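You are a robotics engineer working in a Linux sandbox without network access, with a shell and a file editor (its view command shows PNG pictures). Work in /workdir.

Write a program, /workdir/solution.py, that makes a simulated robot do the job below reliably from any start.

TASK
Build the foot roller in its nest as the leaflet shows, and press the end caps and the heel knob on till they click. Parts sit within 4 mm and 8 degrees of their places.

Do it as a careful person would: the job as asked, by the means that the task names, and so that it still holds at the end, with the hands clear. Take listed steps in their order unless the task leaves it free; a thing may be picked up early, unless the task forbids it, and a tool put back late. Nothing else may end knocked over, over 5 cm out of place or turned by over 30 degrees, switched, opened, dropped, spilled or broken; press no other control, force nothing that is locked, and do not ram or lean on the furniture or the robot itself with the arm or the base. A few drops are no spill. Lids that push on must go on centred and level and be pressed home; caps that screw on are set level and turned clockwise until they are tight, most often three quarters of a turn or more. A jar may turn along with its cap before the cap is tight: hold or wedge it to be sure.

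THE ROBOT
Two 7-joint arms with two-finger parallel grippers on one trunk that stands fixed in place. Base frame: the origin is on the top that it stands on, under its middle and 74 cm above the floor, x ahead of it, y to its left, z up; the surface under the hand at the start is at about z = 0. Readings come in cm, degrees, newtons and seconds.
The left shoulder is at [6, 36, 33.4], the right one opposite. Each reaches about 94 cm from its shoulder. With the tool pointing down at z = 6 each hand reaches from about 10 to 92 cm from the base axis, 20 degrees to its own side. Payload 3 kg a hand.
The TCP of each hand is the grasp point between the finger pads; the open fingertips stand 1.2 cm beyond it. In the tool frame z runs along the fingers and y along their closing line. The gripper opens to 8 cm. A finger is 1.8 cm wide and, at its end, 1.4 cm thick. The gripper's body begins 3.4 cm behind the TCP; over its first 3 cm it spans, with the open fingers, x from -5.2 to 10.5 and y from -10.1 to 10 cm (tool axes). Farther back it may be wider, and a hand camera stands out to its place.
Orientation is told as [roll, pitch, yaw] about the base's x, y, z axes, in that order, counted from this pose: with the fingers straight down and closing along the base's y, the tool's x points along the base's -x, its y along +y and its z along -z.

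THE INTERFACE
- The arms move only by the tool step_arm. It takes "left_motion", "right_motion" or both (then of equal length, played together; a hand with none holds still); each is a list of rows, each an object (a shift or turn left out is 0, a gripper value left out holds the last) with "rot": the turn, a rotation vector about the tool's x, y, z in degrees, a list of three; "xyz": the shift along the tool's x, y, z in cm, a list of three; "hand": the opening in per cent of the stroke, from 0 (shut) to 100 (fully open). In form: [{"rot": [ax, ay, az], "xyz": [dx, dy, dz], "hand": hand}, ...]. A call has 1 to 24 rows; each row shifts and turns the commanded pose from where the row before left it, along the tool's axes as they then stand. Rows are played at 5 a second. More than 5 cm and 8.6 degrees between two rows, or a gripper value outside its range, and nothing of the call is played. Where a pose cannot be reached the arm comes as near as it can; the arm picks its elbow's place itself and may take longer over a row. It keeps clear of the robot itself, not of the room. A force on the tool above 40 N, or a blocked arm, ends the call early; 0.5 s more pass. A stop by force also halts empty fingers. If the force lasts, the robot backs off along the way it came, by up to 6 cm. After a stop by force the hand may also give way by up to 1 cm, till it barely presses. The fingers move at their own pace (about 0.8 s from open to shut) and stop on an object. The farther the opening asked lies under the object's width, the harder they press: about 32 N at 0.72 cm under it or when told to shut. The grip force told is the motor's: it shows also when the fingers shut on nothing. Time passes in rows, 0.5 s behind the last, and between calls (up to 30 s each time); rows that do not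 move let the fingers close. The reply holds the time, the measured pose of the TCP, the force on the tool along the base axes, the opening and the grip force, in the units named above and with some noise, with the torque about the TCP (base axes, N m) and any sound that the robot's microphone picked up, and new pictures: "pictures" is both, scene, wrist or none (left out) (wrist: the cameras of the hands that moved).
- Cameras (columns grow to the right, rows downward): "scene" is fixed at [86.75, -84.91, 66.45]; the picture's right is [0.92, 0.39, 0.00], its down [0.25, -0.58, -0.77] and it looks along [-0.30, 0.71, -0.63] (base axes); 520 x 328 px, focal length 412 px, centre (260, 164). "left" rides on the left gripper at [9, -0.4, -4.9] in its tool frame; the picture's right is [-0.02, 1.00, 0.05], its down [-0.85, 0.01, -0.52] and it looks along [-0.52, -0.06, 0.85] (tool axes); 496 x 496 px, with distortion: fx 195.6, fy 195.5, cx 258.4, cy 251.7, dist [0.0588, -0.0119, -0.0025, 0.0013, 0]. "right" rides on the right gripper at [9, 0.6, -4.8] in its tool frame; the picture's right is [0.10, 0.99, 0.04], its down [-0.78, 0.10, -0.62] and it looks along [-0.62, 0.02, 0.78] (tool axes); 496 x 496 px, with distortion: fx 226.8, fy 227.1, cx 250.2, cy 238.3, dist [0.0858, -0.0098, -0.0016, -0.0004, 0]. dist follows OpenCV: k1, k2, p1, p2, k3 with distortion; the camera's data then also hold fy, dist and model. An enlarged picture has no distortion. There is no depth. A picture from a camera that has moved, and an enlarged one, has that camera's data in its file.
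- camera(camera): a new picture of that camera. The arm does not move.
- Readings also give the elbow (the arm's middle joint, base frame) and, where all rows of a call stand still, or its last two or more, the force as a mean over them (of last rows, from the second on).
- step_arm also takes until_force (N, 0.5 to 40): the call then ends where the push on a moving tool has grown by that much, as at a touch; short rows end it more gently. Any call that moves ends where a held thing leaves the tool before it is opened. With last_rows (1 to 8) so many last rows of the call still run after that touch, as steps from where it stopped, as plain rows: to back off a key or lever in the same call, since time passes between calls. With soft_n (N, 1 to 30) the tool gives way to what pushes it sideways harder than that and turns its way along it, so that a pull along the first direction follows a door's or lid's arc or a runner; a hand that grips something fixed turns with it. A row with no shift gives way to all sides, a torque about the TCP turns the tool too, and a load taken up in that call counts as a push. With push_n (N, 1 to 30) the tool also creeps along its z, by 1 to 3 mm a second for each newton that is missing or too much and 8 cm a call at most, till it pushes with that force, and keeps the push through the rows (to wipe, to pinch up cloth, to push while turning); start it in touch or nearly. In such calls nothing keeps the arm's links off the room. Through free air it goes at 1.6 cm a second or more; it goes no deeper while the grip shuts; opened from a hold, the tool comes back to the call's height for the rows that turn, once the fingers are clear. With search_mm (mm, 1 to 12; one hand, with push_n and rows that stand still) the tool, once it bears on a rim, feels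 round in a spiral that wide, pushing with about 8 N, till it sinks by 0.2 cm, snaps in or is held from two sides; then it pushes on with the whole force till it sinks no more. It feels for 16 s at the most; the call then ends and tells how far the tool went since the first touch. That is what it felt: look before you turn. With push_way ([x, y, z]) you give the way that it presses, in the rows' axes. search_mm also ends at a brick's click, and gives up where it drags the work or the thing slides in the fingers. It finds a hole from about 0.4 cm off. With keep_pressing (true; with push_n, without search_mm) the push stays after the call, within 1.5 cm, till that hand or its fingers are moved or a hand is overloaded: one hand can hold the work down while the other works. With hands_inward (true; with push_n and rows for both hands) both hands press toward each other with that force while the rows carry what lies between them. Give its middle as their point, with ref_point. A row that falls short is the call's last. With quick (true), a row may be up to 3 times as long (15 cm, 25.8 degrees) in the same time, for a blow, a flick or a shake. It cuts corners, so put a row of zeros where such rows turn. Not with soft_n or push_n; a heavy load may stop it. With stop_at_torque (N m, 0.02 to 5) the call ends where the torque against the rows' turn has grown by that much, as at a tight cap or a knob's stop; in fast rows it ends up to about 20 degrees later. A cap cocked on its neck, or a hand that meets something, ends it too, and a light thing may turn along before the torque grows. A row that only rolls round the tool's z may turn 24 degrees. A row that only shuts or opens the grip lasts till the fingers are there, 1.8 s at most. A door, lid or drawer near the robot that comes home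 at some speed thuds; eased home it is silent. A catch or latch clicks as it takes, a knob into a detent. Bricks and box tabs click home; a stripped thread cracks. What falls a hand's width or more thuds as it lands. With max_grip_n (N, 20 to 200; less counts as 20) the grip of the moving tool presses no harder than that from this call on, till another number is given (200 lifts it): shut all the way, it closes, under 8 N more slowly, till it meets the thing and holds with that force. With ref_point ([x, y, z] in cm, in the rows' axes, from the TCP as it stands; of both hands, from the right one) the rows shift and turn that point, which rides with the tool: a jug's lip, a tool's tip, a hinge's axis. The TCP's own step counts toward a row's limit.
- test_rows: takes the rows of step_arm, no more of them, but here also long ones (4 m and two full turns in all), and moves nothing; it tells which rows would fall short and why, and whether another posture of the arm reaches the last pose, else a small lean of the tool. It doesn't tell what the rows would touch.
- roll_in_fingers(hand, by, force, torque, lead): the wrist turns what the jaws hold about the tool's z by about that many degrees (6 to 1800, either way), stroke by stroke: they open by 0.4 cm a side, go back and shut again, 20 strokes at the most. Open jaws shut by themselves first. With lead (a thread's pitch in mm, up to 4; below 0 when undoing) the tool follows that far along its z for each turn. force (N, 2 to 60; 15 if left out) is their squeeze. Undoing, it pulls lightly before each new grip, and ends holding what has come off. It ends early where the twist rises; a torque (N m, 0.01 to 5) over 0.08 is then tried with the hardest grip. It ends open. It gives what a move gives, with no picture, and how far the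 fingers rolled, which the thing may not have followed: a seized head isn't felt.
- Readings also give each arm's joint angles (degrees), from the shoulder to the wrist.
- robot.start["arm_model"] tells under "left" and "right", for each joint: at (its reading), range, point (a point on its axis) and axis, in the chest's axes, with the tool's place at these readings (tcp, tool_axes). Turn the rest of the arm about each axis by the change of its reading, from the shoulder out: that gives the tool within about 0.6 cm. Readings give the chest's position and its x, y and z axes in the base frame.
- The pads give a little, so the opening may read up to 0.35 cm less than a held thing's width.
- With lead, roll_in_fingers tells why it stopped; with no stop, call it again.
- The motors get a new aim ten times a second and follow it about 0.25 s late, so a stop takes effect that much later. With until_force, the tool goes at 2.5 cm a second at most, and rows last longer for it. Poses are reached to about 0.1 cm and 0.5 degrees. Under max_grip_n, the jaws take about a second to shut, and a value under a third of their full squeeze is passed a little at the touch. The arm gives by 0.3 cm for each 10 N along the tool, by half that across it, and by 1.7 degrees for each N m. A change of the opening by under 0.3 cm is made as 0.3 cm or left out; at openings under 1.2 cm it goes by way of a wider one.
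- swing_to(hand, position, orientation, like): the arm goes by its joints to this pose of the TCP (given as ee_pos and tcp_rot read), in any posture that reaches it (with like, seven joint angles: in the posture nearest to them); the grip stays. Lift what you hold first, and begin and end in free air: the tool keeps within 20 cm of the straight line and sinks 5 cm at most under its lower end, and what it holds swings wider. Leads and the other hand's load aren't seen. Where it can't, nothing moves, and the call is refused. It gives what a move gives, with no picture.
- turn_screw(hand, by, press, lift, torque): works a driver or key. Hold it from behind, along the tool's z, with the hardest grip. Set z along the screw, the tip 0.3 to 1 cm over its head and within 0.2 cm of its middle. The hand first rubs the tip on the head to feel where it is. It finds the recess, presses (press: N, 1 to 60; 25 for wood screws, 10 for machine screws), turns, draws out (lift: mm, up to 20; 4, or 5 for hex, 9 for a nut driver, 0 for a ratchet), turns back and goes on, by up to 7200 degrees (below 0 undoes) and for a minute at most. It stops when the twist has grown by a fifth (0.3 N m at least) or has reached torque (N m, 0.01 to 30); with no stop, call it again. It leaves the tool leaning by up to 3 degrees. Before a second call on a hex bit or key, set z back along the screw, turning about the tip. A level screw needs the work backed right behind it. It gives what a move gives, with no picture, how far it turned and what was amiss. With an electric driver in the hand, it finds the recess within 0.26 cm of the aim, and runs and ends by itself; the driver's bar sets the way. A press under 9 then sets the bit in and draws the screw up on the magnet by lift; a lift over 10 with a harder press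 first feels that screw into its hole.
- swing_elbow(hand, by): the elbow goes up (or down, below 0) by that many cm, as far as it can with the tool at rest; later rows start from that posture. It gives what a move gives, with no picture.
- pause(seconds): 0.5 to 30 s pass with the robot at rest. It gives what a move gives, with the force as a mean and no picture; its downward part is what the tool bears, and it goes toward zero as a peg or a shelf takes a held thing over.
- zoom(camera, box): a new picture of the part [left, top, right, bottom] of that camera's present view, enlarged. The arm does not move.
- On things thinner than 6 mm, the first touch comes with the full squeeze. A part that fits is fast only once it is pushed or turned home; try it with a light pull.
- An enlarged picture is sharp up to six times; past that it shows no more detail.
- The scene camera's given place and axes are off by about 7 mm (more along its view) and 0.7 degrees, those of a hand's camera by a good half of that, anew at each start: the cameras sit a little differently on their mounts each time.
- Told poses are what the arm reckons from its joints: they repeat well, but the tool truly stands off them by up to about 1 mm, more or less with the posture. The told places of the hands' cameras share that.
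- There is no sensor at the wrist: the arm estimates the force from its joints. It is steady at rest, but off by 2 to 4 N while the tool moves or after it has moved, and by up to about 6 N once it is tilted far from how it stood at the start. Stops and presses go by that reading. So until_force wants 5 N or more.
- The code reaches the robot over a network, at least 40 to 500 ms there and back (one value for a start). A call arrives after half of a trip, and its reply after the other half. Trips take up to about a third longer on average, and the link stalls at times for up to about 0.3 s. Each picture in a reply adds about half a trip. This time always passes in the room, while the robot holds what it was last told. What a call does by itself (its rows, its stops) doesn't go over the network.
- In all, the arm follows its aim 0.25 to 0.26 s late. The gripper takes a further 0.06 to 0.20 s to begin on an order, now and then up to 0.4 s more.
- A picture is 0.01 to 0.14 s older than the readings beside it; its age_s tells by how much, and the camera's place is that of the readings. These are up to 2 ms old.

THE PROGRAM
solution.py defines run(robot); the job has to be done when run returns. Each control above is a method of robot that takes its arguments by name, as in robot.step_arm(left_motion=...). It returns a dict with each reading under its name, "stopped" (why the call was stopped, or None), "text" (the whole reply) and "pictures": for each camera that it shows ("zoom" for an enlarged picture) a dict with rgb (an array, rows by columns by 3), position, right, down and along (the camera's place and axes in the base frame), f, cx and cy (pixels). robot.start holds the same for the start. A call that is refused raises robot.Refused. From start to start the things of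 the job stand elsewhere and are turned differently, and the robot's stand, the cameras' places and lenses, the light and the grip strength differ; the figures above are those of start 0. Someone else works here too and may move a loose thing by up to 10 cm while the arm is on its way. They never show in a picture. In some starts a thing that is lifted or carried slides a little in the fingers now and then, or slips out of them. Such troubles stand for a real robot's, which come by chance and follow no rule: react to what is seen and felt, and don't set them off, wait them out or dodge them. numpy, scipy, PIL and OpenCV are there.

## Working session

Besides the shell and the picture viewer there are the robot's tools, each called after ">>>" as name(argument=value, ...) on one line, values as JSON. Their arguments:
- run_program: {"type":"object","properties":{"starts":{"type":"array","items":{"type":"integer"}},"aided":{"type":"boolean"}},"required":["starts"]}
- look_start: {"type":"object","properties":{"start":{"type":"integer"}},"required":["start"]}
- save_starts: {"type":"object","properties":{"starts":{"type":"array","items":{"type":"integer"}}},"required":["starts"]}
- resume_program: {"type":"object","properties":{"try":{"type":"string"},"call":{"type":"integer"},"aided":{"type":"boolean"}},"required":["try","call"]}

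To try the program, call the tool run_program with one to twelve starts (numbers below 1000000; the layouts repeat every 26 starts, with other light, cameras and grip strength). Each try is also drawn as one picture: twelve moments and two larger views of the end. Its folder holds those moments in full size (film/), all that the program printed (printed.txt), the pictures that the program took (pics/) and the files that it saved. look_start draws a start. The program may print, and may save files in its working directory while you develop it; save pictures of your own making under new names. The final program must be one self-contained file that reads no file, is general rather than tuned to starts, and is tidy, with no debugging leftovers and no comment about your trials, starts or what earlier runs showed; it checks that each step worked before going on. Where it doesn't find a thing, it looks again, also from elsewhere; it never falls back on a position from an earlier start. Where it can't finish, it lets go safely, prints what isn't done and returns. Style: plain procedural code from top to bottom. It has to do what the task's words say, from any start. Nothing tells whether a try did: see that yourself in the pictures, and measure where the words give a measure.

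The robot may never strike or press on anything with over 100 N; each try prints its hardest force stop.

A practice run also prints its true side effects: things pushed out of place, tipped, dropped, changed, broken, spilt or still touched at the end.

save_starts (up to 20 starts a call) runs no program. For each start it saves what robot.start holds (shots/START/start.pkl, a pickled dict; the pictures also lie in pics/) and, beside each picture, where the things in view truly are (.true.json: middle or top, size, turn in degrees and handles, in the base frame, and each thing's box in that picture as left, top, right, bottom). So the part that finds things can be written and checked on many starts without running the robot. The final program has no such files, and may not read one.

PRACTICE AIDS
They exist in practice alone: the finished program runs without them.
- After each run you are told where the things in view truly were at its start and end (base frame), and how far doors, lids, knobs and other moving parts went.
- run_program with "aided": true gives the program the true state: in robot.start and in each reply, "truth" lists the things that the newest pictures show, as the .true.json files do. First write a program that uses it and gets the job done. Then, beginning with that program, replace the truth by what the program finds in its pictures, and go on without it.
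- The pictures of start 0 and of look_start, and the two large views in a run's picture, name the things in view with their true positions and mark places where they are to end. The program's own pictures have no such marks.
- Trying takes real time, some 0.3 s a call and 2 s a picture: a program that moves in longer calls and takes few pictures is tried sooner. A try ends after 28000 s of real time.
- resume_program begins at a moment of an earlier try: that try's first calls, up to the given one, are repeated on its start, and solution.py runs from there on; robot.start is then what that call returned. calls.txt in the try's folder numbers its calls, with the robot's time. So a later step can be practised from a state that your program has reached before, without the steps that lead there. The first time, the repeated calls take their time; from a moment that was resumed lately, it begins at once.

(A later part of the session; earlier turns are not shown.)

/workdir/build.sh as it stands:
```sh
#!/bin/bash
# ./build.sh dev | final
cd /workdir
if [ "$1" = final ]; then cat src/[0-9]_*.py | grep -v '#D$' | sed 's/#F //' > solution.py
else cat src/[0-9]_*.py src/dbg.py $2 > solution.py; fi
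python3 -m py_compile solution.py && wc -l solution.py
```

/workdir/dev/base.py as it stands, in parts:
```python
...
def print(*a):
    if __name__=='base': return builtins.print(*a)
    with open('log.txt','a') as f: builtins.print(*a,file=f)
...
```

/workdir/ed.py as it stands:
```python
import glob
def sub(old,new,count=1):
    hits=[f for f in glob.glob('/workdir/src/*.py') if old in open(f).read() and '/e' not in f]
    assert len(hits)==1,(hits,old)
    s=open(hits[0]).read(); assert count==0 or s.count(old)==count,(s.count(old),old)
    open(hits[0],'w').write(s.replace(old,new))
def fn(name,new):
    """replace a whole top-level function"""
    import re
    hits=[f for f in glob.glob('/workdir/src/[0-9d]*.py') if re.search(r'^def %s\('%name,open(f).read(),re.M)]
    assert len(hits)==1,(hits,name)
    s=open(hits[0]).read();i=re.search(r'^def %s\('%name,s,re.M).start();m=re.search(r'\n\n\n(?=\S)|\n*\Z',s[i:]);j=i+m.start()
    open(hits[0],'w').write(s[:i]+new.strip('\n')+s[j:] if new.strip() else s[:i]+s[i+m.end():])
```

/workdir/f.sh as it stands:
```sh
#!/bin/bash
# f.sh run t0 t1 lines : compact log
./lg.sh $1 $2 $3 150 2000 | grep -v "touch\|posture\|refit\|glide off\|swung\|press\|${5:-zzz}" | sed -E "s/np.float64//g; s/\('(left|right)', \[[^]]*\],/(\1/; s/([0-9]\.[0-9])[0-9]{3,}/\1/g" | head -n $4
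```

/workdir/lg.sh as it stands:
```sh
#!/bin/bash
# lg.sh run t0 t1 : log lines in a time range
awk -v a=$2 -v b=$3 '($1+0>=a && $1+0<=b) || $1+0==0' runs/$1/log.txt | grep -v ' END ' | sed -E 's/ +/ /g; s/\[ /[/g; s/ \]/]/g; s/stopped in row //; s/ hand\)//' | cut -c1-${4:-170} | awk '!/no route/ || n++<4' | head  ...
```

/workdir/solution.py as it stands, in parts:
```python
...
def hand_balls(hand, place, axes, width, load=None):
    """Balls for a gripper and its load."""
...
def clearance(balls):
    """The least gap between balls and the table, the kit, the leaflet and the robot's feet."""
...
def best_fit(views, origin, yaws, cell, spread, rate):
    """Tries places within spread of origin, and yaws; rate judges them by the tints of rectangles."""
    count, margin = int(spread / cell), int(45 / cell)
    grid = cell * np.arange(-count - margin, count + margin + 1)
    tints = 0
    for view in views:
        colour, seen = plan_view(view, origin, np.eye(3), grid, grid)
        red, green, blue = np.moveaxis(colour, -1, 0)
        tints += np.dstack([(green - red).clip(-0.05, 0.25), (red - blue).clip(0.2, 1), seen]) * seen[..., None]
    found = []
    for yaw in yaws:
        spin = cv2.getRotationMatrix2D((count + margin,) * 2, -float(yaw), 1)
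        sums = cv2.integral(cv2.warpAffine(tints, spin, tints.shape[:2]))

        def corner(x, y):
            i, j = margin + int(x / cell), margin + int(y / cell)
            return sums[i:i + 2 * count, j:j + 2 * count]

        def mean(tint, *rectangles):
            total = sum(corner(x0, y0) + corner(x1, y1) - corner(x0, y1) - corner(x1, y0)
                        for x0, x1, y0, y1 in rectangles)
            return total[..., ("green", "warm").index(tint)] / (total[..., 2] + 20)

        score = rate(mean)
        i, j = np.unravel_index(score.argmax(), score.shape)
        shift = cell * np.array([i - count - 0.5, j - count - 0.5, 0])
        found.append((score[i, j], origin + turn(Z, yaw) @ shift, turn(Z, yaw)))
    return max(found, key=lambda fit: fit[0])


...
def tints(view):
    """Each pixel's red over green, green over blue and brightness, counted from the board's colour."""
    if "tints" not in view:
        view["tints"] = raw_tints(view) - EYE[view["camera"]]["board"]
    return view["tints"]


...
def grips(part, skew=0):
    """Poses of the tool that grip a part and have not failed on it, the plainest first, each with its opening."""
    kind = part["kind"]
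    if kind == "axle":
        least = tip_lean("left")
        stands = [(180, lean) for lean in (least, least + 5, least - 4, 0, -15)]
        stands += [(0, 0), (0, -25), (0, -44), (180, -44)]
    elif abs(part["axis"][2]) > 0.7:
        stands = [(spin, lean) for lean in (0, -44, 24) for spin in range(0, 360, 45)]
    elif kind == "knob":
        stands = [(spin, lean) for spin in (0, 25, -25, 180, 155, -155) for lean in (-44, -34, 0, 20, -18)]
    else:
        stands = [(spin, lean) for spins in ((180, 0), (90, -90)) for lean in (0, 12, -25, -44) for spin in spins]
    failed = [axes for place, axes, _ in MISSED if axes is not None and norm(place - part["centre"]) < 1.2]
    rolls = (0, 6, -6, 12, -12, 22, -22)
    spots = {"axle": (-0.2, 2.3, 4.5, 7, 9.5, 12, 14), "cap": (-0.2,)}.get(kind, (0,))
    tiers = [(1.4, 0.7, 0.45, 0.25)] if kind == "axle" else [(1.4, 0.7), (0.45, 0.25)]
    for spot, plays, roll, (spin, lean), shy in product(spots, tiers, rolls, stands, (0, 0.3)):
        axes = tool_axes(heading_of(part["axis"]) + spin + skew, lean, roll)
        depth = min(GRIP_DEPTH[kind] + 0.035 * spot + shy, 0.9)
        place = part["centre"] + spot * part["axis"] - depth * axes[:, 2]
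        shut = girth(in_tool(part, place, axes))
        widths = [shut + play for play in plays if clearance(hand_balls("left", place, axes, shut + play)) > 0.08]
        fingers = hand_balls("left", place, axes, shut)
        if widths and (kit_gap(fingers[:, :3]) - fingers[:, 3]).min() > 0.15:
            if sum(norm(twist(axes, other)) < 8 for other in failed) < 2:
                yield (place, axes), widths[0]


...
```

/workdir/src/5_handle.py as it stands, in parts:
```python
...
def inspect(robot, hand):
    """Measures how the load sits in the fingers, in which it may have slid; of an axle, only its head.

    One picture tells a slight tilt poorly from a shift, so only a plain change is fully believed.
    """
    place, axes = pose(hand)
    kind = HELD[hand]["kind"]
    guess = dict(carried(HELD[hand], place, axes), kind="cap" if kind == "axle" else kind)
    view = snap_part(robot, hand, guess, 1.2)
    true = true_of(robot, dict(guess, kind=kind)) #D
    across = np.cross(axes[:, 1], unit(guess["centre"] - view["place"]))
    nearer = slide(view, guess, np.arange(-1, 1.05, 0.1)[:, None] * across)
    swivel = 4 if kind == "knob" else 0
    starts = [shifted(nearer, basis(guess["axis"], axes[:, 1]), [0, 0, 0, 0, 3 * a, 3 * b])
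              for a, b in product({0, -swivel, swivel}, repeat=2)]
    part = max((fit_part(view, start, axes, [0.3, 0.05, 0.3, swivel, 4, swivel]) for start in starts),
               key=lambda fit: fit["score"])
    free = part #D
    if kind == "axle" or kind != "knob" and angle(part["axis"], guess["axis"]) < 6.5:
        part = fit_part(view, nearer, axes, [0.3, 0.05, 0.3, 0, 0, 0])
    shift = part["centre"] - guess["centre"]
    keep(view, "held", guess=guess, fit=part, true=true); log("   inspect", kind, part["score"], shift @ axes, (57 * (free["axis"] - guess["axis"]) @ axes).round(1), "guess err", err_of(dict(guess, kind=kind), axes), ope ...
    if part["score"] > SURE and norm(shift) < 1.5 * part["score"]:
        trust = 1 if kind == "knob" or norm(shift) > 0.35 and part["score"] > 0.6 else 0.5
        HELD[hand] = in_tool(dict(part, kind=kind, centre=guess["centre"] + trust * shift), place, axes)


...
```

>>> run_program(starts=[117,133,157,159,161,163,165,167,168,171], aided=true)

```text
start 117: the program ran to its end; ended at 1488 s after 800 calls; force stops 0; side effects: none; picture: runs/044_start117/film.png
truly, at the start (base frame, cm): ribbed brown roller middle [59.1, -42.1, 1.8], turned -170.0 degrees; fluted teal roller middle [58.3, -37.6, 1.8], turned -170.0 degrees; fluted teal roller middle [63.6, -29.5, 1.8], turned 10.0 degrees; ribbed brown roller middle [51.5, -37.6, 1.8], turned -170.0 degrees; roller axle middle [47.8, 8.8, 1.3], turned -170.0 degrees; fluted teal roller middle [71.2, -34.0, 1.8], turned 10.0 degrees; ribbed brown roller middle [64.6, -35.2, 1.8], turned 10.0 degrees; ribbed brown roller middle [56.9, -30.7, 1.8], turned 10.0 degrees; fluted teal roller middle [72.0, -38.3, 1.8], turned -171.0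 degrees; roller axle middle [44.0, 8.1, 1.3], turned -170.0 degrees; ribbed brown roller middle [65.5, -39.5, 1.8], turned -170.0 degrees; fluted teal roller middle [52.3, -43.3, 1.8], turned 11.0 degrees; fluted teal roller middle [70.4, -28.3, 1.8], turned -170.0 degrees; ribbed brown roller middle [50.3, -31.9, 1.8], turned 12.0 degrees; roller axle middle [40.2, 7.4, 1.3], turned -170.0 degrees; axle end cap middle [60.6, 25.8, 1.1], turned 16.0 degrees
truly, at the end (base frame, cm): ribbed brown roller middle [55.6, -15.5, 2.8], turned 10.0 degrees; fluted teal roller middle [61.5, -14.4, 2.8], turned 10.0 degrees; fluted teal roller middle [66.9, -10.5, 2.8], turned -170.0 degrees; ribbed brown roller middle [61.0, -11.6, 2.8], turned 10.0 degrees; roller axle middle [66.5, -8.6, 2.9], turned 10.0 degrees; fluted teal roller middle [60.0, -5.9, 2.8], turned -170.0 degrees; ribbed brown roller middle [67.4, -13.4, 2.8], turned -170.0 degrees; ribbed brown roller middle [65.8, -4.8, 2.8], turned -170.0 degrees; fluted teal roller middle [54.6, -9.8, 2.8], turned 10.0 degrees; roller axle middle [60.6, -9.7, 2.9], turned -170.0 degrees; ribbed brown roller middle [54.1, -6.9, 2.8], turned 10.0 degrees; fluted teal roller middle [55.1, -12.6, 2.8], turned -170.0 degrees; fluted teal roller middle [66.3, -7.7, 2.8], turned 10.0 degrees; ribbed brown roller middle [60.5, -8.7, 2.8], turned -170.0 degrees; roller axle middle [54.8, -10.8, 2.9], turned 10.0 degrees; axle end cap middle [68.0, -17.1, 2.9], turned -170.0 degrees
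The foot roller is built.

start 133: the program ran to its end; ended at 1574 s after 891 calls; force stops 0; side effects: none; picture: runs/044_start133/film.png
truly, at the start (base frame, cm): ribbed brown roller middle [71.2, -15.1, 2.2], turned -144.0 degrees; fluted teal roller middle [78.9, -23.8, 2.2], turned -139.0 degrees; fluted teal roller middle [55.8, -28.6, 2.2], turned 41.0 degrees; ribbed brown roller middle [74.0, -18.2, 2.2], turned -141.0 degrees; roller axle middle [32.7, 5.2, 1.7], turned -139.0 degrees; fluted teal roller middle [73.7, -28.4, 2.2], turned 41.0 degrees; ribbed brown roller middle [61.0, -24.0, 2.2], turned 44.0 degrees; ribbed brown roller middle [68.7, -32.7, 2.2], turned -139.0 degrees; fluted teal roller middle [69.9, -24.0, 2.2], turned 43.0 degrees; roller axle middle [29.8, 2.7, 1.7], turned -139.0 degrees; ribbed brown roller middle [65.5, -18.9, 2.2], turned 38.0 degrees; fluted teal roller middle [63.5, -37.3, 2.2], turned 41.0 degrees; fluted teal roller middle [59.7, -32.9, 2.2], turned 41.0 degrees; ribbed brown roller middle [64.9, -28.3, 2.2], turned -139.0 degrees; roller axle middle [25.4, -1.9, 1.2], turned -154.0 degrees; axle end cap middle [34.9, 26.5, 1.5], turned 41.0 degrees
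truly, at the end (base frame, cm): ribbed brown roller middle [55.2, 2.9, 3.3], turned 41.0 degrees; fluted teal roller middle [50.0, -9.4, 3.3], turned 41.0 degrees; fluted teal roller middle [59.0, -1.5, 3.3], turned -139.0 degrees; ribbed brown roller middle [54.5, -5.5, 3.3], turned 41.0 degrees; roller axle middle [57.8, -0.1, 3.3], turned 41.0 degrees; fluted teal roller middle [56.4, -7.6, 3.3], turned -139.0 degrees; ribbed brown roller middle [52.6, -3.3, 3.3], turned -139.0 degrees; ribbed brown roller middle [51.9, -11.6, 3.3], turned 41.0 degrees; fluted teal roller middle [57.1, 0.7, 3.3], turned 41.0 degrees; roller axle middle [53.3, -4.0, 3.3], turned 41.0 degrees; ribbed brown roller middle [61.0, -3.7, 3.3], turned 41.0 degrees; fluted teal roller middle [48.1, -7.2, 3.3], turned -139.0 degrees; fluted teal roller middle [50.7, -1.1, 3.3], turned -139.0 degrees; ribbed brown roller middle [46.2, -5.0, 3.3], turned 41.0 degrees; roller axle middle [48.8, -8.0, 3.3], turned 41.0 degrees; axle end cap middle [63.5, -6.6, 3.3], turned 41.0 degrees
The foot roller is built.

start 157: the program ran to its end; ended at 1592 s after 764 calls; force stops 0; side effects: none; picture: runs/044_start157/film.png
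truly, at the start (base frame, cm): ribbed brown roller middle [67.9, -53.5, 2.0], turned 1.0 degrees; fluted teal roller middle [67.9, -47.9, 2.0], turned 0.0 degrees; fluted teal roller middle [61.5, -52.4, 2.0], turned 5.0 degrees; ribbed brown roller middle [67.7, -42.3, 2.0], turned 1.0 degrees; roller axle middle [52.0, -3.5, 1.5], turned -179.0 degrees; fluted teal roller middle [55.0, -48.2, 2.0], turned -179.0 degrees; ribbed brown roller middle [54.9, -39.6, 2.0], turned 168.0 degrees; ribbed brown roller middle [55.1, -53.8, 2.0], turned -179.0 degrees; fluted teal roller middle [61.3, -48.1, 2.0], turned 1.0 degrees; roller axle middle [48.3, -3.6, 1.5], turned -179.0 degrees; ribbed brown roller middle [48.4, -48.3, 2.0], turned -179.0 degrees; fluted teal roller middle [48.5, -53.9, 2.0], turned -179.0 degrees; fluted teal roller middle [61.2, -42.5, 2.0], turned 1.0 degrees; ribbed brown roller middle [48.1, -42.7, 2.0], turned 1.0 degrees; roller axle middle [42.4, -2.9, 1.0], turned 165.0 degrees; axle end cap middle [66.7, 10.8, 1.3], turned -179.0 degrees
truly, at the end (base frame, cm): ribbed brown roller middle [55.7, -27.8, 3.0], turned -179.0 degrees; fluted teal roller middle [67.2, -24.8, 3.0], turned -179.0 degrees; fluted teal roller middle [55.6, -22.2, 3.0], turned -179.0 degrees; ribbed brown roller middle [67.1, -19.2, 3.0], turned -179.0 degrees; roller axle middle [67.2, -23.0, 3.1], turned 1.0 degrees; fluted teal roller middle [61.5, -27.7, 3.0], turned 1.0 degrees; ribbed brown roller middle [67.3, -27.6, 3.0], turned -179.0 degrees; ribbed brown roller middle [55.6, -19.4, 3.0], turned 1.0 degrees; fluted teal roller middle [61.4, -19.3, 3.0], turned -179.0 degrees; roller axle middle [61.4, -23.1, 3.1], turned 1.0 degrees; ribbed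 brown roller middle [61.5, -24.9, 3.0], turned -179.0 degrees; fluted teal roller middle [55.7, -25.0, 3.0], turned -179.0 degrees; fluted teal roller middle [67.2, -22.0, 3.0], turned -179.0 degrees; ribbed brown roller middle [61.4, -22.1, 3.0], turned -179.0 degrees; roller axle middle [55.6, -23.1, 3.1], turned 1.0 degrees; axle end cap middle [55.8, -31.4, 3.1], turned -179.0 degrees
The foot roller is built.

start 159: the program ran to its end; ended at 1589 s after 815 calls; force stops 0; side effects: none; picture: runs/044_start159/film.png
truly, at the start (base frame, cm): ribbed brown roller middle [71.2, -15.1, 2.2], turned -144.0 degrees; fluted teal roller middle [78.9, -23.8, 2.2], turned -139.0 degrees; fluted teal roller middle [55.8, -28.5, 2.2], turned 41.0 degrees; ribbed brown roller middle [74.0, -18.2, 2.2], turned -141.0 degrees; roller axle middle [32.7, 5.2, 1.7], turned -139.0 degrees; fluted teal roller middle [73.7, -28.4, 2.2], turned 41.0 degrees; ribbed brown roller middle [61.0, -24.0, 2.2], turned 44.0 degrees; ribbed brown roller middle [68.7, -32.7, 2.2], turned -139.0 degrees; fluted teal roller middle [69.9, -24.0, 2.2], turned 43.0 degrees; roller axle middle [29.8, 2.7, 1.7], turned -139.0 degrees; ribbed brown roller middle [65.5, -18.9, 2.2], turned 38.0 degrees; fluted teal roller middle [63.5, -37.3, 2.2], turned 41.0 degrees; fluted teal roller middle [59.7, -32.9, 2.2], turned 41.0 degrees; ribbed brown roller middle [64.9, -28.3, 2.2], turned -139.0 degrees; roller axle middle [25.4, -1.9, 1.2], turned -154.0 degrees; axle end cap middle [34.9, 26.5, 1.5], turned 41.0 degrees
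truly, at the end (base frame, cm): ribbed brown roller middle [55.1, 2.7, 3.3], turned 41.0 degrees; fluted teal roller middle [49.9, -9.5, 3.3], turned 41.0 degrees; fluted teal roller middle [59.0, -1.6, 3.3], turned -139.0 degrees; ribbed brown roller middle [54.4, -5.5, 3.3], turned 41.0 degrees; roller axle middle [57.7, -0.2, 3.3], turned 41.0 degrees; fluted teal roller middle [56.3, -7.7, 3.3], turned -139.0 degrees; ribbed brown roller middle [52.5, -3.3, 3.3], turned -139.0 degrees; ribbed brown roller middle [51.8, -11.7, 3.3], turned -139.0 degrees; fluted teal roller middle [57.1, 0.5, 3.3], turned -139.0 degrees; roller axle middle [53.1, -4.1, 3.3], turned 41.0 degrees; ribbed brown roller middle [60.9, -3.8, 3.3], turned -139.0 degrees; fluted teal roller middle [48.0, -7.4, 3.3], turned -139.0 degrees; fluted teal roller middle [50.6, -1.1, 3.3], turned -139.0 degrees; ribbed brown roller middle [46.1, -5.2, 3.3], turned 41.0 degrees; roller axle middle [48.7, -8.1, 3.3], turned 41.0 degrees; axle end cap middle [63.4, -6.7, 3.3], turned 41.0 degrees
The foot roller is built.

start 161: the program ran to its end; ended at 1434 s after 780 calls; force stops 0; side effects: none; picture: runs/044_start161/film.png
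truly, at the start (base frame, cm): ribbed brown roller middle [62.5, -38.6, 1.7], turned 4.0 degrees; fluted teal roller middle [69.9, -49.2, 1.8], turned -176.0 degrees; fluted teal roller middle [56.6, -44.6, 1.8], turned -176.0 degrees; ribbed brown roller middle [56.2, -39.0, 1.8], turned -176.0 degrees; roller axle middle [51.3, -0.5, 1.3], turned -176.0 degrees; fluted teal roller middle [63.3, -49.6, 1.7], turned 4.0 degrees; ribbed brown roller middle [62.9, -44.1, 1.7], turned 4.0 degrees; ribbed brown roller middle [50.2, -45.0, 1.8], turned -176.0 degrees; fluted teal roller middle [56.8, -48.8, 1.7], turned 6.0 degrees; roller axle middle [47.6, -0.7, 1.3], turned -176.0 degrees; ribbed brown roller middle [69.3, -43.6, 1.7], turned 4.0 degrees; fluted teal roller middle [50.5, -50.6, 1.8], turned 0.0 degrees; fluted teal roller middle [68.9, -38.1, 1.7], turned 4.0 degrees; ribbed brown roller middle [49.6, -39.5, 1.7], turned 4.0 degrees; roller axle middle [43.9, -1.0, 1.3], turned 4.0 degrees; axle end cap middle [65.0, 16.1, 1.1], turned -178.0 degrees
truly, at the end (base frame, cm): ribbed brown roller middle [67.1, -15.3, 2.7], turned -176.0 degrees; fluted teal roller middle [56.1, -21.6, 2.8], turned 4.0 degrees; fluted teal roller middle [67.5, -20.8, 2.7], turned 4.0 degrees; ribbed brown roller middle [67.7, -23.6, 2.7], turned 4.0 degrees; roller axle middle [67.4, -19.0, 2.8], turned 4.0 degrees; fluted teal roller middle [62.0, -24.0, 2.7], turned -176.0 degrees; ribbed brown roller middle [61.8, -21.2, 2.7], turned -176.0 degrees; ribbed brown roller middle [55.7, -16.1, 2.7], turned 4.0 degrees; fluted teal roller middle [61.4, -15.7, 2.7], turned -176.0 degrees; roller axle middle [55.9, -19.8, 2.8], turned 4.0 degrees; ribbed brown roller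 middle [56.3, -24.4, 2.7], turned -176.0 degrees; fluted teal roller middle [55.9, -18.9, 2.7], turned -176.0 degrees; fluted teal roller middle [67.3, -18.0, 2.7], turned -176.0 degrees; ribbed brown roller middle [61.6, -18.5, 2.7], turned -176.0 degrees; roller axle middle [61.6, -19.4, 2.8], turned 4.0 degrees; axle end cap middle [56.5, -28.0, 2.8], turned -176.0 degrees
The foot roller is built.

start 163: the program ran to its end; ended at 1889 s after 965 calls; force stops 0; side effects: none; picture: runs/044_start163/film.png
truly, at the start (base frame, cm): ribbed brown roller middle [30.4, -30.8, 1.7], turned -35.0 degrees; fluted teal roller middle [35.2, -25.6, 1.7], turned -42.0 degrees; fluted teal roller middle [30.4, -20.9, 1.7], turned -44.0 degrees; ribbed brown roller middle [17.0, -15.4, 1.7], turned -48.0 degrees; roller axle middle [56.1, 18.6, 1.2], turned 136.0 degrees; fluted teal roller middle [25.8, -15.9, 1.7], turned -42.0 degrees; ribbed brown roller middle [34.4, -16.7, 1.7], turned -44.0 degrees; ribbed brown roller middle [38.9, -21.9, 1.7], turned 138.0 degrees; fluted teal roller middle [24.6, -7.4, 1.7], turned -44.0 degrees; roller axle middle [53.3, 21.3, 1.2], turned 136.0 degrees; ribbed brown roller middle [26.5, -25.3, 1.7], turned 136.0 degrees; fluted teal roller middle [20.6, -11.6, 1.7], turned -44.0 degrees; fluted teal roller middle [29.5, -12.1, 1.7], turned -41.0 degrees; ribbed brown roller middle [21.5, -20.5, 1.7], turned -44.0 degrees; roller axle middle [51.0, 24.6, 1.2], turned 136.0 degrees; axle end cap middle [78.6, 19.9, 1.0], turned -40.0 degrees
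truly, at the end (base frame, cm): ribbed brown roller middle [41.1, -1.9, 2.8], turned 136.0 degrees; fluted teal roller middle [51.7, -8.1, 2.8], turned 136.0 degrees; fluted teal roller middle [45.4, -6.0, 2.8], turned 136.0 degrees; ribbed brown roller middle [47.1, 4.4, 2.8], turned 136.0 degrees; roller axle middle [53.0, -6.7, 2.8], turned -44.0 degrees; fluted teal roller middle [45.1, 2.3, 2.8], turned 136.0 degrees; ribbed brown roller middle [49.7, -10.2, 2.8], turned 136.0 degrees; ribbed brown roller middle [55.7, -3.9, 2.8], turned 136.0 degrees; fluted teal roller middle [51.4, 0.3, 2.8], turned -44.0 degrees; roller axle middle [48.7, -2.5, 2.8], turned -44.0 degrees; ribbed brown roller middle [49.4, -1.8, 2.8], turned -44.0 degrees; fluted teal roller middle [43.1, 0.2, 2.8], turned 137.0 degrees; fluted teal roller middle [53.7, -6.0, 2.8], turned 136.0 degrees; ribbed brown roller middle [47.4, -3.9, 2.8], turned -44.0 degrees; roller axle middle [44.4, 1.6, 2.8], turned -44.0 degrees; axle end cap middle [38.4, -4.6, 2.8], turned 137.0 degrees
The foot roller is built.

start 165: the program ran to its end; ended at 1877 s after 1115 calls; force stops 0; side effects: none; picture: runs/044_start165/film.png
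truly, at the start (base frame, cm): ribbed brown roller middle [26.9, -29.9, 2.1], turned -57.0 degrees; fluted teal roller middle [35.9, -24.1, 2.1], turned 120.0 degrees; fluted teal roller middle [28.4, -12.5, 2.1], turned 123.0 degrees; ribbed brown roller middle [32.1, -18.2, 2.1], turned -57.0 degrees; roller axle middle [62.0, 11.8, 1.6], turned 123.0 degrees; fluted teal roller middle [24.6, -6.6, 2.1], turned -57.0 degrees; ribbed brown roller middle [13.5, -13.9, 2.1], turned -63.0 degrees; ribbed brown roller middle [23.4, -15.7, 2.1], turned 118.0 degrees; fluted teal roller middle [31.7, -26.7, 2.1], turned -57.0 degrees; roller axle middle [59.9, 15.1, 1.6], turned 123.0 degrees; ribbed brown roller middle [19.2, -18.4, 2.1], turned 115.0 degrees; fluted teal roller middle [27.1, -21.5, 2.1], turned -60.0 degrees; fluted teal roller middle [19.6, -9.9, 2.1], turned 128.0 degrees; ribbed brown roller middle [22.1, -24.6, 2.1], turned -57.0 degrees; roller axle middle [57.7, 18.4, 1.6], turned 123.0 degrees; axle end cap middle [83.1, 6.5, 1.4], turned -57.0 degrees
truly, at the end (base frame, cm): ribbed brown roller middle [50.6, -6.8, 3.1], turned -57.0 degrees; fluted teal roller middle [53.9, -12.0, 3.1], turned -57.0 degrees; fluted teal roller middle [51.4, -13.6, 3.1], turned -57.0 degrees; ribbed brown roller middle [56.4, -10.4, 3.1], turned 123.0 degrees; roller axle middle [53.1, -12.5, 3.2], turned -57.0 degrees; fluted teal roller middle [53.1, -5.2, 3.1], turned -57.0 degrees; ribbed brown roller middle [42.2, -5.0, 3.1], turned -57.0 degrees; ribbed brown roller middle [48.9, -15.2, 3.1], turned 123.0 degrees; fluted teal roller middle [45.6, -10.0, 3.1], turned 123.0 degrees; roller axle middle [49.8, -7.4, 3.2], turned -57.0 degrees; ribbed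 brown roller middle [48.1, -8.4, 3.1], turned -57.0 degrees; fluted teal roller middle [47.2, -1.7, 3.1], turned 123.0 degrees; fluted teal roller middle [44.7, -3.3, 3.1], turned -57.0 degrees; ribbed brown roller middle [49.7, -0.1, 3.1], turned -57.0 degrees; roller axle middle [46.4, -2.3, 3.2], turned -57.0 degrees; axle end cap middle [45.7, -17.3, 3.2], turned 123.0 degrees
The foot roller is built.

start 167: the program ran to its end; ended at 2038 s after 945 calls; force stops 0; side effects: none; picture: runs/044_start167/film.png
truly, at the start (base frame, cm): ribbed brown roller middle [39.4, -28.5, 1.8], turned -40.0 degrees; fluted teal roller middle [33.6, -15.1, 1.8], turned -43.0 degrees; fluted teal roller middle [41.7, -15.6, 1.8], turned -40.0 degrees; ribbed brown roller middle [46.7, -19.9, 1.8], turned -40.0 degrees; roller axle middle [59.3, 18.6, 1.3], turned 140.0 degrees; fluted teal roller middle [33.8, -24.9, 1.8], turned -40.0 degrees; ribbed brown roller middle [37.0, -21.2, 1.8], turned -43.0 degrees; ribbed brown roller middle [37.0, -11.1, 1.8], turned 138.0 degrees; fluted teal roller middle [24.3, -15.7, 1.8], turned -40.0 degrees; roller axle middle [57.8, 22.4, 1.3], turned 140.0 degrees; ribbed brown roller middle [27.4, -12.3, 1.8], turned 142.0 degrees; fluted teal roller middle [31.6, -7.1, 1.8], turned -40.0 degrees; fluted teal roller middle [43.1, -24.2, 1.8], turned -38.0 degrees; ribbed brown roller middle [29.3, -19.9, 1.8], turned -40.0 degrees; roller axle middle [55.0, 24.9, 1.3], turned 140.0 degrees; axle end cap middle [82.3, 22.0, 1.1], turned -41.0 degrees
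truly, at the end (base frame, cm): ribbed brown roller middle [47.3, -0.9, 2.8], turned -40.0 degrees; fluted teal roller middle [51.8, -4.6, 2.8], turned -40.0 degrees; fluted teal roller middle [59.9, -4.0, 2.8], turned 140.0 degrees; ribbed brown roller middle [61.7, -1.8, 2.8], turned 140.0 degrees; roller axle middle [59.3, -4.7, 2.9], turned -40.0 degrees; fluted teal roller middle [49.1, 1.3, 2.8], turned 140.0 degrees; ribbed brown roller middle [55.4, -0.3, 2.8], turned -40.0 degrees; ribbed brown roller middle [56.3, -8.3, 2.8], turned -40.0 degrees; fluted teal roller middle [50.9, 3.4, 2.8], turned 140.0 degrees; roller axle middle [54.8, -1.0, 2.9], turned -40.0 degrees; ribbed brown roller middle [53.6, -2.5, 2.8], turned -40.0 degrees; fluted teal roller middle [57.2, 1.9, 2.8], turned 140.0 degrees; fluted teal roller middle [58.1, -6.2, 2.8], turned 140.0 degrees; ribbed brown roller middle [52.8, 5.6, 2.8], turned 140.0 degrees; roller axle middle [50.3, 2.7, 2.9], turned -40.0 degrees; axle end cap middle [44.9, -3.7, 2.9], turned 140.0 degrees
The foot roller is built.

start 168: the program ran to its end; ended at 1578 s after 805 calls; force stops 0; side effects: none; picture: runs/044_start168/film.png
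truly, at the start (base frame, cm): ribbed brown roller middle [65.3, -16.7, 2.5], turned -121.0 degrees; fluted teal roller middle [75.6, -18.8, 2.5], turned 38.0 degrees; fluted teal roller middle [79.2, -23.4, 2.5], turned 38.0 degrees; ribbed brown roller middle [70.8, -12.6, 2.5], turned 39.0 degrees; roller axle middle [34.3, 8.7, 2.0], turned -142.0 degrees; fluted teal roller middle [74.7, -28.7, 2.5], turned 40.0 degrees; ribbed brown roller middle [70.2, -23.0, 2.5], turned 39.0 degrees; ribbed brown roller middle [68.4, -31.9, 2.5], turned 38.0 degrees; fluted teal roller middle [60.3, -21.5, 2.5], turned 39.0 degrees; roller axle middle [31.2, 6.2, 2.0], turned -142.0 degrees; ribbed brown roller middle [63.1, -36.0, 2.5], turned 35.0 degrees; fluted teal roller middle [65.3, -27.7, 2.5], turned -140.0 degrees; fluted teal roller middle [59.4, -31.4, 2.5], turned 38.0 degrees; ribbed brown roller middle [55.8, -26.8, 2.5], turned 40.0 degrees; roller axle middle [26.5, 2.4, 1.5], turned -154.0 degrees; axle end cap middle [37.8, 30.0, 1.8], turned 36.0 degrees
truly, at the end (base frame, cm): ribbed brown roller middle [62.4, -2.0, 3.5], turned 38.0 degrees; fluted teal roller middle [60.6, 0.3, 3.5], turned -142.0 degrees; fluted teal roller middle [51.0, -7.2, 3.5], turned -142.0 degrees; ribbed brown roller middle [56.9, 4.9, 3.5], turned -142.0 degrees; roller axle middle [59.4, 1.8, 3.6], turned 38.0 degrees; fluted teal roller middle [49.2, -4.8, 3.5], turned 38.0 degrees; ribbed brown roller middle [55.8, -3.4, 3.5], turned -142.0 degrees; ribbed brown roller middle [47.4, -2.5, 3.5], turned -142.0 degrees; fluted teal roller middle [58.8, 2.6, 3.5], turned -142.0 degrees; roller axle middle [54.6, -1.9, 3.6], turned -142.0 degrees; ribbed brown roller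 middle [52.8, -9.5, 3.5], turned -142.0 degrees; fluted teal roller middle [52.1, 1.2, 3.5], turned 38.0 degrees; fluted teal roller middle [57.6, -5.8, 3.5], turned -142.0 degrees; ribbed brown roller middle [54.0, -1.1, 3.5], turned -142.0 degrees; roller axle middle [49.8, -5.6, 3.6], turned 38.0 degrees; axle end cap middle [64.7, -5.1, 3.6], turned 38.0 degrees
The foot roller is built.

start 171: the program ran to its end; ended at 1549 s after 777 calls; force stops 0; side effects: none; picture: runs/044_start171/film.png
truly, at the start (base frame, cm): ribbed brown roller middle [56.3, -50.8, 2.2], turned 0.0 degrees; fluted teal roller middle [43.7, -45.1, 2.2], turned -5.0 degrees; fluted teal roller middle [43.2, -50.7, 2.2], turned -5.0 degrees; ribbed brown roller middle [50.6, -40.2, 2.2], turned -5.0 degrees; roller axle middle [45.6, -0.6, 1.7], turned 175.0 degrees; fluted teal roller middle [49.7, -51.3, 2.2], turned -5.0 degrees; ribbed brown roller middle [37.4, -44.6, 2.2], turned 175.0 degrees; ribbed brown roller middle [44.1, -39.6, 2.2], turned -5.0 degrees; fluted teal roller middle [57.3, -39.6, 2.2], turned 178.0 degrees; roller axle middle [41.9, -0.3, 1.7], turned 175.0 degrees; ribbed brown roller middle [37.9, -39.1, 2.2], turned 175.0 degrees; fluted teal roller middle [36.7, -50.1, 2.2], turned -5.0 degrees; fluted teal roller middle [50.3, -45.7, 2.2], turned 175.0 degrees; ribbed brown roller middle [56.8, -46.3, 2.2], turned 175.0 degrees; roller axle middle [38.2, 0.0, 1.7], turned 175.0 degrees; axle end cap middle [60.9, 14.4, 1.5], turned -6.0 degrees
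truly, at the end (base frame, cm): ribbed brown roller middle [46.7, -25.1, 3.2], turned 175.0 degrees; fluted teal roller middle [53.2, -17.2, 3.2], turned 175.0 degrees; fluted teal roller middle [47.2, -19.6, 3.2], turned 175.0 degrees; ribbed brown roller middle [58.9, -17.8, 3.2], turned 175.0 degrees; roller axle middle [58.6, -21.5, 3.3], turned -5.0 degrees; fluted teal roller middle [52.5, -25.6, 3.2], turned 175.0 degrees; ribbed brown roller middle [47.4, -16.8, 3.2], turned 175.0 degrees; ribbed brown roller middle [58.2, -26.1, 3.2], turned 175.0 degrees; fluted teal roller middle [58.7, -20.5, 3.2], turned -5.0 degrees; roller axle middle [52.8, -21.0, 3.3], turned -5.0 degrees; ribbed brown roller middle [52.9, -20.0, 3.2], turned 175.0 degrees; fluted teal roller middle [46.9, -22.3, 3.2], turned 175.0 degrees; fluted teal roller middle [58.4, -23.3, 3.2], turned -5.0 degrees; ribbed brown roller middle [52.7, -22.8, 3.2], turned -5.0 degrees; roller axle middle [47.1, -20.5, 3.3], turned -5.0 degrees; axle end cap middle [46.4, -28.7, 3.3], turned 175.0 degrees
The foot roller is built.
```

```bash
cd /workdir; ./odd.sh $(ls runs | grep ^044) | grep -v swung | sed 's/; the commanded pose.*//; s/stopped in row//; s/guess err/e/' | cut -c1-125
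```

```text
== 044_start117 snaps 4 grips 20 closes 20 lowered 12 pushed 3 surveys 12 F 27.2
399.8 inspect axle 0.68 [-0.16 0.02 0.11] [1.8 0. 7.3] e [-0.02 0.06 -0. 1.42 90. ] 2.02
== 044_start133 snaps 4 grips 22 closes 24 lowered 12 pushed 4 surveys 14 F 28.5
870.9 close left axle [-19.6 12.44 1.12] h90 d3 s0.00 err [-0.13 0.05 0. 15.44 93. ]
919.4 blocked [-0.01 -0.04 0.93]
946.3 close left axle [-19.59 12.84 1.11] h90 d3 s0.36 err [-0.11 0.45 -0.1 15.43 92. ]
957.7 inspect axle 0.0 [0. 0. 0.] [0. 0. 0.] e [-0.46 -0.01 -0.22 -9.2 89. ] 0.67
990.3 inspect axle 0.96 [0.19 -0.01 0.04] [-0. 0. -1.] e [-0.15 0.04 -0.33 10.8 92. ] 1.99
991.8 tip 0 [0.03 -0. -0.79] -0.0 err [0.03 -0.01 -0.11 11.41 92. ]
992.8 tip 5 [0.03 -0. 0.53] 0.0 err [0.06 -0. -0.11 -19.72 87. ]
993.9 tip -5 [-0.15 -0. -0.79] -0.0 err [-0.08 -0.03 0.54 33.67 97. ]
997.3 pushed [0. 0. 0.] [-6.02 23.82 2.87] [0.72 -0.23 -1.4 ]
1383.1 !!  6 (right hand): the held thing left the tool
1384.7 !!  6 (right hand): the held thing left the tool
1384.7 LOST right knob [-10.48 42.34 6.35]
1438.0 posture right [67. 36. 4. 128. -16. -19. -166.] [88. 41. -25. 120. -58. -26. -116.] [-0.01 -0.07 0.07] -0.08
1459.8 inspect knob 0.98 [-0.28 -0.03 0.23] [6.5 -4.2 -3.9] e None 3.4
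1479.6 inspect knob 0.93 [0.14 0.01 -0.08] [6.4 0. -6.4] e None 3.4
== 044_start157 snaps 4 grips 19 closes 19 lowered 12 pushed 3 surveys 12 F 24.2
1392.9 inspect cap 0.78 [0.03 0.01 -0.07] [0. 0. -0.4] e [0.34 -0.01 -0.08 2.2 90. ] 1.96
== 044_start159 snaps 4 grips 20 closes 22 lowered 12 pushed 3 surveys 12 F 28.7
958.9 blocked [0.01 0.11 4.78]
981.2 blocked [0.06 0.02 3.23]
1023.9 inspect axle 0.27 [0.22 0.01 0.57] [0. 0. -0.1] e [-0.04 0.02 0.02 4.1 92. ] 0.65
== 044_start161 snaps 4 grips 20 closes 20 lowered 12 pushed 3 surveys 12 F 29.1
200.0 inspect brown 0.74 [-0.34 -0.02 0.24] [-0.1 -0. 3.8] e [0.18 -0.01 -0.14 12. 87. ] 3.22
402.0 inspect axle 0.89 [-0.23 0. 0.2 ] [0.6 -0. 3. ] e [-0.1 -0.06 -0.58 24.45 95. ] 1.91
403.5 tip 0 [-0.03 0. -1.21] 0.3 err [-0.07 -0.13 0.01 23.29 94. ]
== 044_start163 snaps 4 grips 24 closes 24 lowered 14 pushed 3 surveys 12 F 40.8
295.6 posture left [64. 43. -0. 95. -0. 42. 110.] [88. 47. -27. 94. 27. 45. 95.] [0.01 0.06 -0.04] -0.99
573.7 would fall short left 1 18 [77. -43. -41. 167. -46. 58. 97.] [78. 38. -8. 105. 8. 37. 114.] row 14, 16 (row 14: the arm
573.7 would fall short left 0 18 [77. -43. -41. 167. -46. 58. 97.] [78. 38. -8. 105. 8. 37. 114.] row 18 (row 18: the arm wou
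573.7 would fall short left 0 19 [77. -43. -41. 167. -46. 58. 97.] [78. 38. -8. 105. 8. 37. 114.] row 17 (row 17: the arm wou
726.3 posture left [67. 34. -0. 111. 0. 34. 114.] [88. 37. -22. 111. 22. 37. 100.] [-0.07 -0. 0.01] 0.68
751.9 lowered -4.37 [0.07 -4.39 6.1 ] [0.6 1. 2.8]
1059.2 lowered -4.37 [-5.91 -4.33 6.13] [-0.5 0.3 -0.9]
1716.0 inspect knob 0.93 [-0.09 -0.02 0.11] [10.8 0.7 -12.3] e None 3.48
1722.1 inspect knob 0.92 [0.1 0.02 0.01] [4.9 0. -9.4] e None 3.48
1810.1 inspect knob 0.92 [0.35 -0. -0.14] [-6.3 -0.5 3.4] e None 3.45
== 044_start165 snaps 4 grips 25 closes 27 lowered 12 pushed 3 surveys 14 F 30.2
502.1 would fall short left 1 19 [24. -29. 20. 157. 10. 51. 50.] [72. 44. -0. 92. 0. 43. 111.] row 13, 14 (row 13: the arm wo
502.1 would fall short left 0 18 [24. -29. 20. 157. 10. 51. 50.] [72. 44. -0. 92. 0. 43. 111.] row 18 (row 18: the arm would 
502.1 would fall short left 0 19 [24. -29. 20. 157. 10. 51. 50.] [72. 44. -0. 92. 0. 43. 111.] row 17, 18 (row 17: the arm wo
931.0 !!  14 (left hand): the held thing left the tool
932.6 !!  14 (left hand): the held thing left the tool
932.6 LOST left teal [-12.04 -19.75 8.5 ]
1009.1 inspect teal 0.84 [0.06 -0. -0.3 ] [0. -0. 0.2] e [-0.16 0.06 0.05 -0.4 90. ] 3.41
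1040.6 posture left [81. 20. -0. 136. -0. 23. 104.] [89. 21. -7. 136. 6. 23. 100.] [-0.05 0.04 -0.03] 0.42
1120.7 inspect axle 0.56 [-0.47 -0.01 0.33] [2.1 -0. 8.9] e [-0.07 0.02 0.01 0.5 90. ] 2.05
1429.0 on rim [-0. -0.71 -0.02]
1688.5 !!  12 (left hand): the held thing left the tool
1690.0 !!  12 (left hand): the held thing left the tool
1690.0 LOST left knob [-11.89 10.31 8.59]
== 044_start167 snaps 4 grips 24 closes 25 lowered 13 pushed 3 surveys 12 F 24.0
598.0 inspect brown 0.28 [0.09 0.03 -0.11] [-0.1 -0. -0.6] e [-0.01 -0.08 0.02 -2.34 90. ] 3.27
740.2 lowered -4.37 [-0.06 -4.3 6.22] [-1.3 -0.8 1.5]
1003.8 posture left [69. 41. -4. 99. 4. 40. 114.] [84. 43. -20. 98. 21. 42. 104.] [-0.05 0.06 -0.02] 0.4
1098.6 inspect brown 0.32 [0.07 0.01 -0.06] [-0.2 0. -0.7] e [-0.06 -0.05 0.01 2.69 90. ] 3.31
1845.1 inspect knob 0.87 [-0.36 -0.04 0.22] [9.6 -2.4 -8.2] e None 3.33
1856.6 inspect knob 0.95 [0.08 0. 0.1 ] [9.3 -3.8 -13.9] e None 3.33
== 044_start168 snaps 4 grips 19 closes 21 lowered 12 pushed 3 surveys 13 F 27.7
471.6 close right teal [-6.69 -27.37 1.7 ] h90 d-0 s0.00 err None
1229.5 posture right [74. 43. -8. 95. 8. 42. 114.] [92. 48. -30. 94. 31. 47. 101.] [0.09 -0.02 0.08] -2.49
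== 044_start171 snaps 4 grips 19 closes 20 lowered 13 pushed 3 surveys 12 F 44.4
426.1 inspect axle 0.6 [-0.24 0. 0.21] [1.6 0. 7.3] e [-0.1 0.01 -0.11 2.47 91. ] 1.91
547.5 inspect brown 0.26 [0.12 -0.03 -0.16] [-1.1 0. -3.8] e [-0.15 0.06 -0.02 4.3 90. ] 3.19
659.5 lowered -4.37 [0.04 -4.29 6.14] [1.1 -0.2 1.5]
730.3 inspect axle 0.7 [-0. 0.02 0.11] [2.1 0. 8.7] e [-0.11 0.08 -0.12 1.47 90. ] 1.91
795.1 inspect brown 0.67 [0.01 -0.01 -0.35] [0.2 0. 0.9] e [0.05 0.04 0.28 10.02 89. ] 3.19
802.9 lowered 4.01 [-5.93 4.07 3.2 ] [2.4 -0.2 6. ]
998.9 tip 0 [0.24 0. -0.25] 0.04 err [0.11 -0.12 -0.2 1.09 90. ]
1000.4 tip 5 [0.15 0. 1.22] 0.01 err [0. -0.12 -0.11 -10.37 85. ]
1002.0 tip -5 [0.33 -0. 1.28] 0.0 err [0.22 -0.13 1.24 12.55 95. ]
```

```bash
cd /workdir && ls -l --time-style=full-iso runs/044*/film.png | awk '{print $6,$7}' | cut -c1-19 | sort | tail -1; ./build.sh final; awk 'length>120{print FILENAME": "FNR": "length}' solution.py; python3 -m pyflakes solution.py 2>&1 | head; grep -nE 'log\(|keep\(|true_of|time\.|OFFSET|truth|#D|#F|open\(' solution.py | grep -v 'np.log'; python3 - <<'E'
import ast,builtins,re
s=open('/workdir/solution.py').read();t=ast.parse(s)
top=set()
for n in t.body:
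    if isinstance(n,ast.FunctionDef): top.add(n.name)
    elif isinstance(n,(ast.Import,ast.ImportFrom)): top|={a.asname or a.name for a in n.names}
    elif isinstance(n,ast.Assign): top|={x.id for g in n.targets for x in ast.walk(g) if isinstance(x,ast.Name)}
used={x.id for x in ast.walk(t) if isinstance(x,ast.Name) and isinstance(x.ctx,ast.Load)}
print('unused top',top-used)
for f in t.body:
    if isinstance(f,ast.FunctionDef):
        st={x.id for x in ast.walk(f) if isinstance(x,ast.Name) and not isinstance(x.ctx,ast.Load)}|{a.arg for a in ast.walk(f) if isinstance(a,ast.arg)}|{g.name for g in ast.walk(f) if isinstance(g,ast.FunctionDef) and g is not f}
        ld={x.id for x in ast.walk(f) if isinstance(x,ast.Name) and isinstance(x.ctx,ast.Load)}
        if st-ld-{'_'}: print('unused in',f.name,st-ld-{'_'})
        if ld-st-top-set(dir(builtins)): print('UNDEFINED in',f.name,ld-st-top-set(dir(builtins)))
        if st&top: print('shadows in',f.name,st&top)
E
./f.sh 044_start159 930 1035 22; ./f.sh 044_start133 850 960 14
```

```text
1970-01-01 00:00:00
1792 solution.py
python3.13: No module named pyflakes
unused top {'run'}
shadows in best_fit {'tints'}
shadows in grips {'play'}
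UNDEFINED in run {'refusal'}
 955.7 close left axle [-19.47 12.29 1.14] h91 d3 s0.88 err [-0.1 -0.04 0.02 15.54 93.]
 958.9 blocked [0.01 0.11 4.78]
 960.8 fetch axle [-19.47 12.29 1.14] h91 d3 s0.88 (left [0.1, -0.26, -0.96], 2.12) [2. 15. 1.23] 11.28
 977.4 close left axle [-19.45 12.29 1.15] h91 d3 s0.88 err [-0.08 -0.03 0.07 15.5 93.]
 981.2 blocked [0.06 0.02 3.23]
 983.1 fetch axle [-19.45 12.29 1.15] h91 d3 s0.88 (left [-0.21, -0.0, -0.98], 2.12) [2. 15. 1.23] 11.95
1009.6 close left axle [-19.48 12.28 1.12] h91 d3 s0.81 err [-0.12 -0.05 -0.02 15.54 93.]
1018.5 grip 0.65 2.1 28.9 [-0.9 -1. -1.6] [-0.04 -0.03 0.2]
1023.9 inspect axle 0.27 [0.22 0.01 0.57] [0. 0. -0.1] guess err [-0.04 0.02 0.02 4.1 92.] 0.65
1031.4 let go axle [2. 14.94 1.21] h90 d2 s0.81
1033.3 fetch axle [2. 14.94 1.21] h90 d2 s0.81 (left [-0.0, 0.09, -1.0], 3.5) None 2.82
 870.9 close left axle [-19.6 12.44 1.12] h90 d3 s0.00 err [-0.13 0.05 0. 15.44 93.]
 885.9 survey left ('axle',) ((-19.4), (12.3)) [('axle', 1)]
 885.9 fetch axle [-19.68 12.35 1.12] h90 d3 s0.75 (left [-0.08, 0.07, -0.99], 2.12) [2. 15. 1.23] 20.66
 913.6 close left axle [-19.52 12.35 1.14] h91 d3 s0.82 err [-0.07 -0.03 0.05 15.61 93.]
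 919.4 blocked [-0.01 -0.04 0.93]
 921.1 fetch axle [-19.52 12.35 1.14] h91 d3 s0.82 (left [0.1, 0.0, -0.99], 2.12) [2. 15. 1.23] 10.03
 946.3 close left axle [-19.59 12.84 1.11] h90 d3 s0.36 err [-0.11 0.45 -0.1 15.43 92.]
 952.5 grip 0.65 2.1 28.8 [1. 1.3 3.3] [-0.01 0.05 0.13]
 957.7 inspect axle 0.0 [0. 0. 0.] [0. 0. 0.] guess err [-0.46 -0.01 -0.22 -9.2 89.] 0.67
```

```bash
cd /workdir && cat > /tmp/e.py <<'E'
from ed import *
sub('''    tints = 0
    for view in views:''','''    layers = 0
    for view in views:''')
sub("        tints += np.dstack(","        layers += np.dstack(")
sub("cv2.warpAffine(tints, spin, tints.shape[:2])","cv2.warpAffine(layers, spin, layers.shape[:2])")
sub("    for spot, plays, roll, (spin, lean), shy in","    for spot, gaps, roll, (spin, lean), shy in")
sub('''[shut + play for play in plays if clearance(hand_balls("left", place, axes, shut + play)) > 0.08]''','''[shut + gap for gap in gaps if clearance(hand_balls("left", place, axes, shut + gap)) > 0.08]''')
E
PYTHONPATH=. python3 /tmp/e.py; ./build.sh final; cp solution.py /tmp/final_a.py; tail -16 solution.py
```

```text
1792 solution.py
        if not park(robot, hand):
            rise(robot, hand, 10)


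def run(robot):
    note(robot.start)
    load_arms(robot.start)
    load_eyes(robot.start)
    try:
        undone = build(robot)
    except robot.Refused as refusal:
        undone = f"the rest of the job, as the robot refused a call ({refusal})"
    withdraw(robot)
    print("Not done: " + undone if undone else "The foot roller is built.")
```

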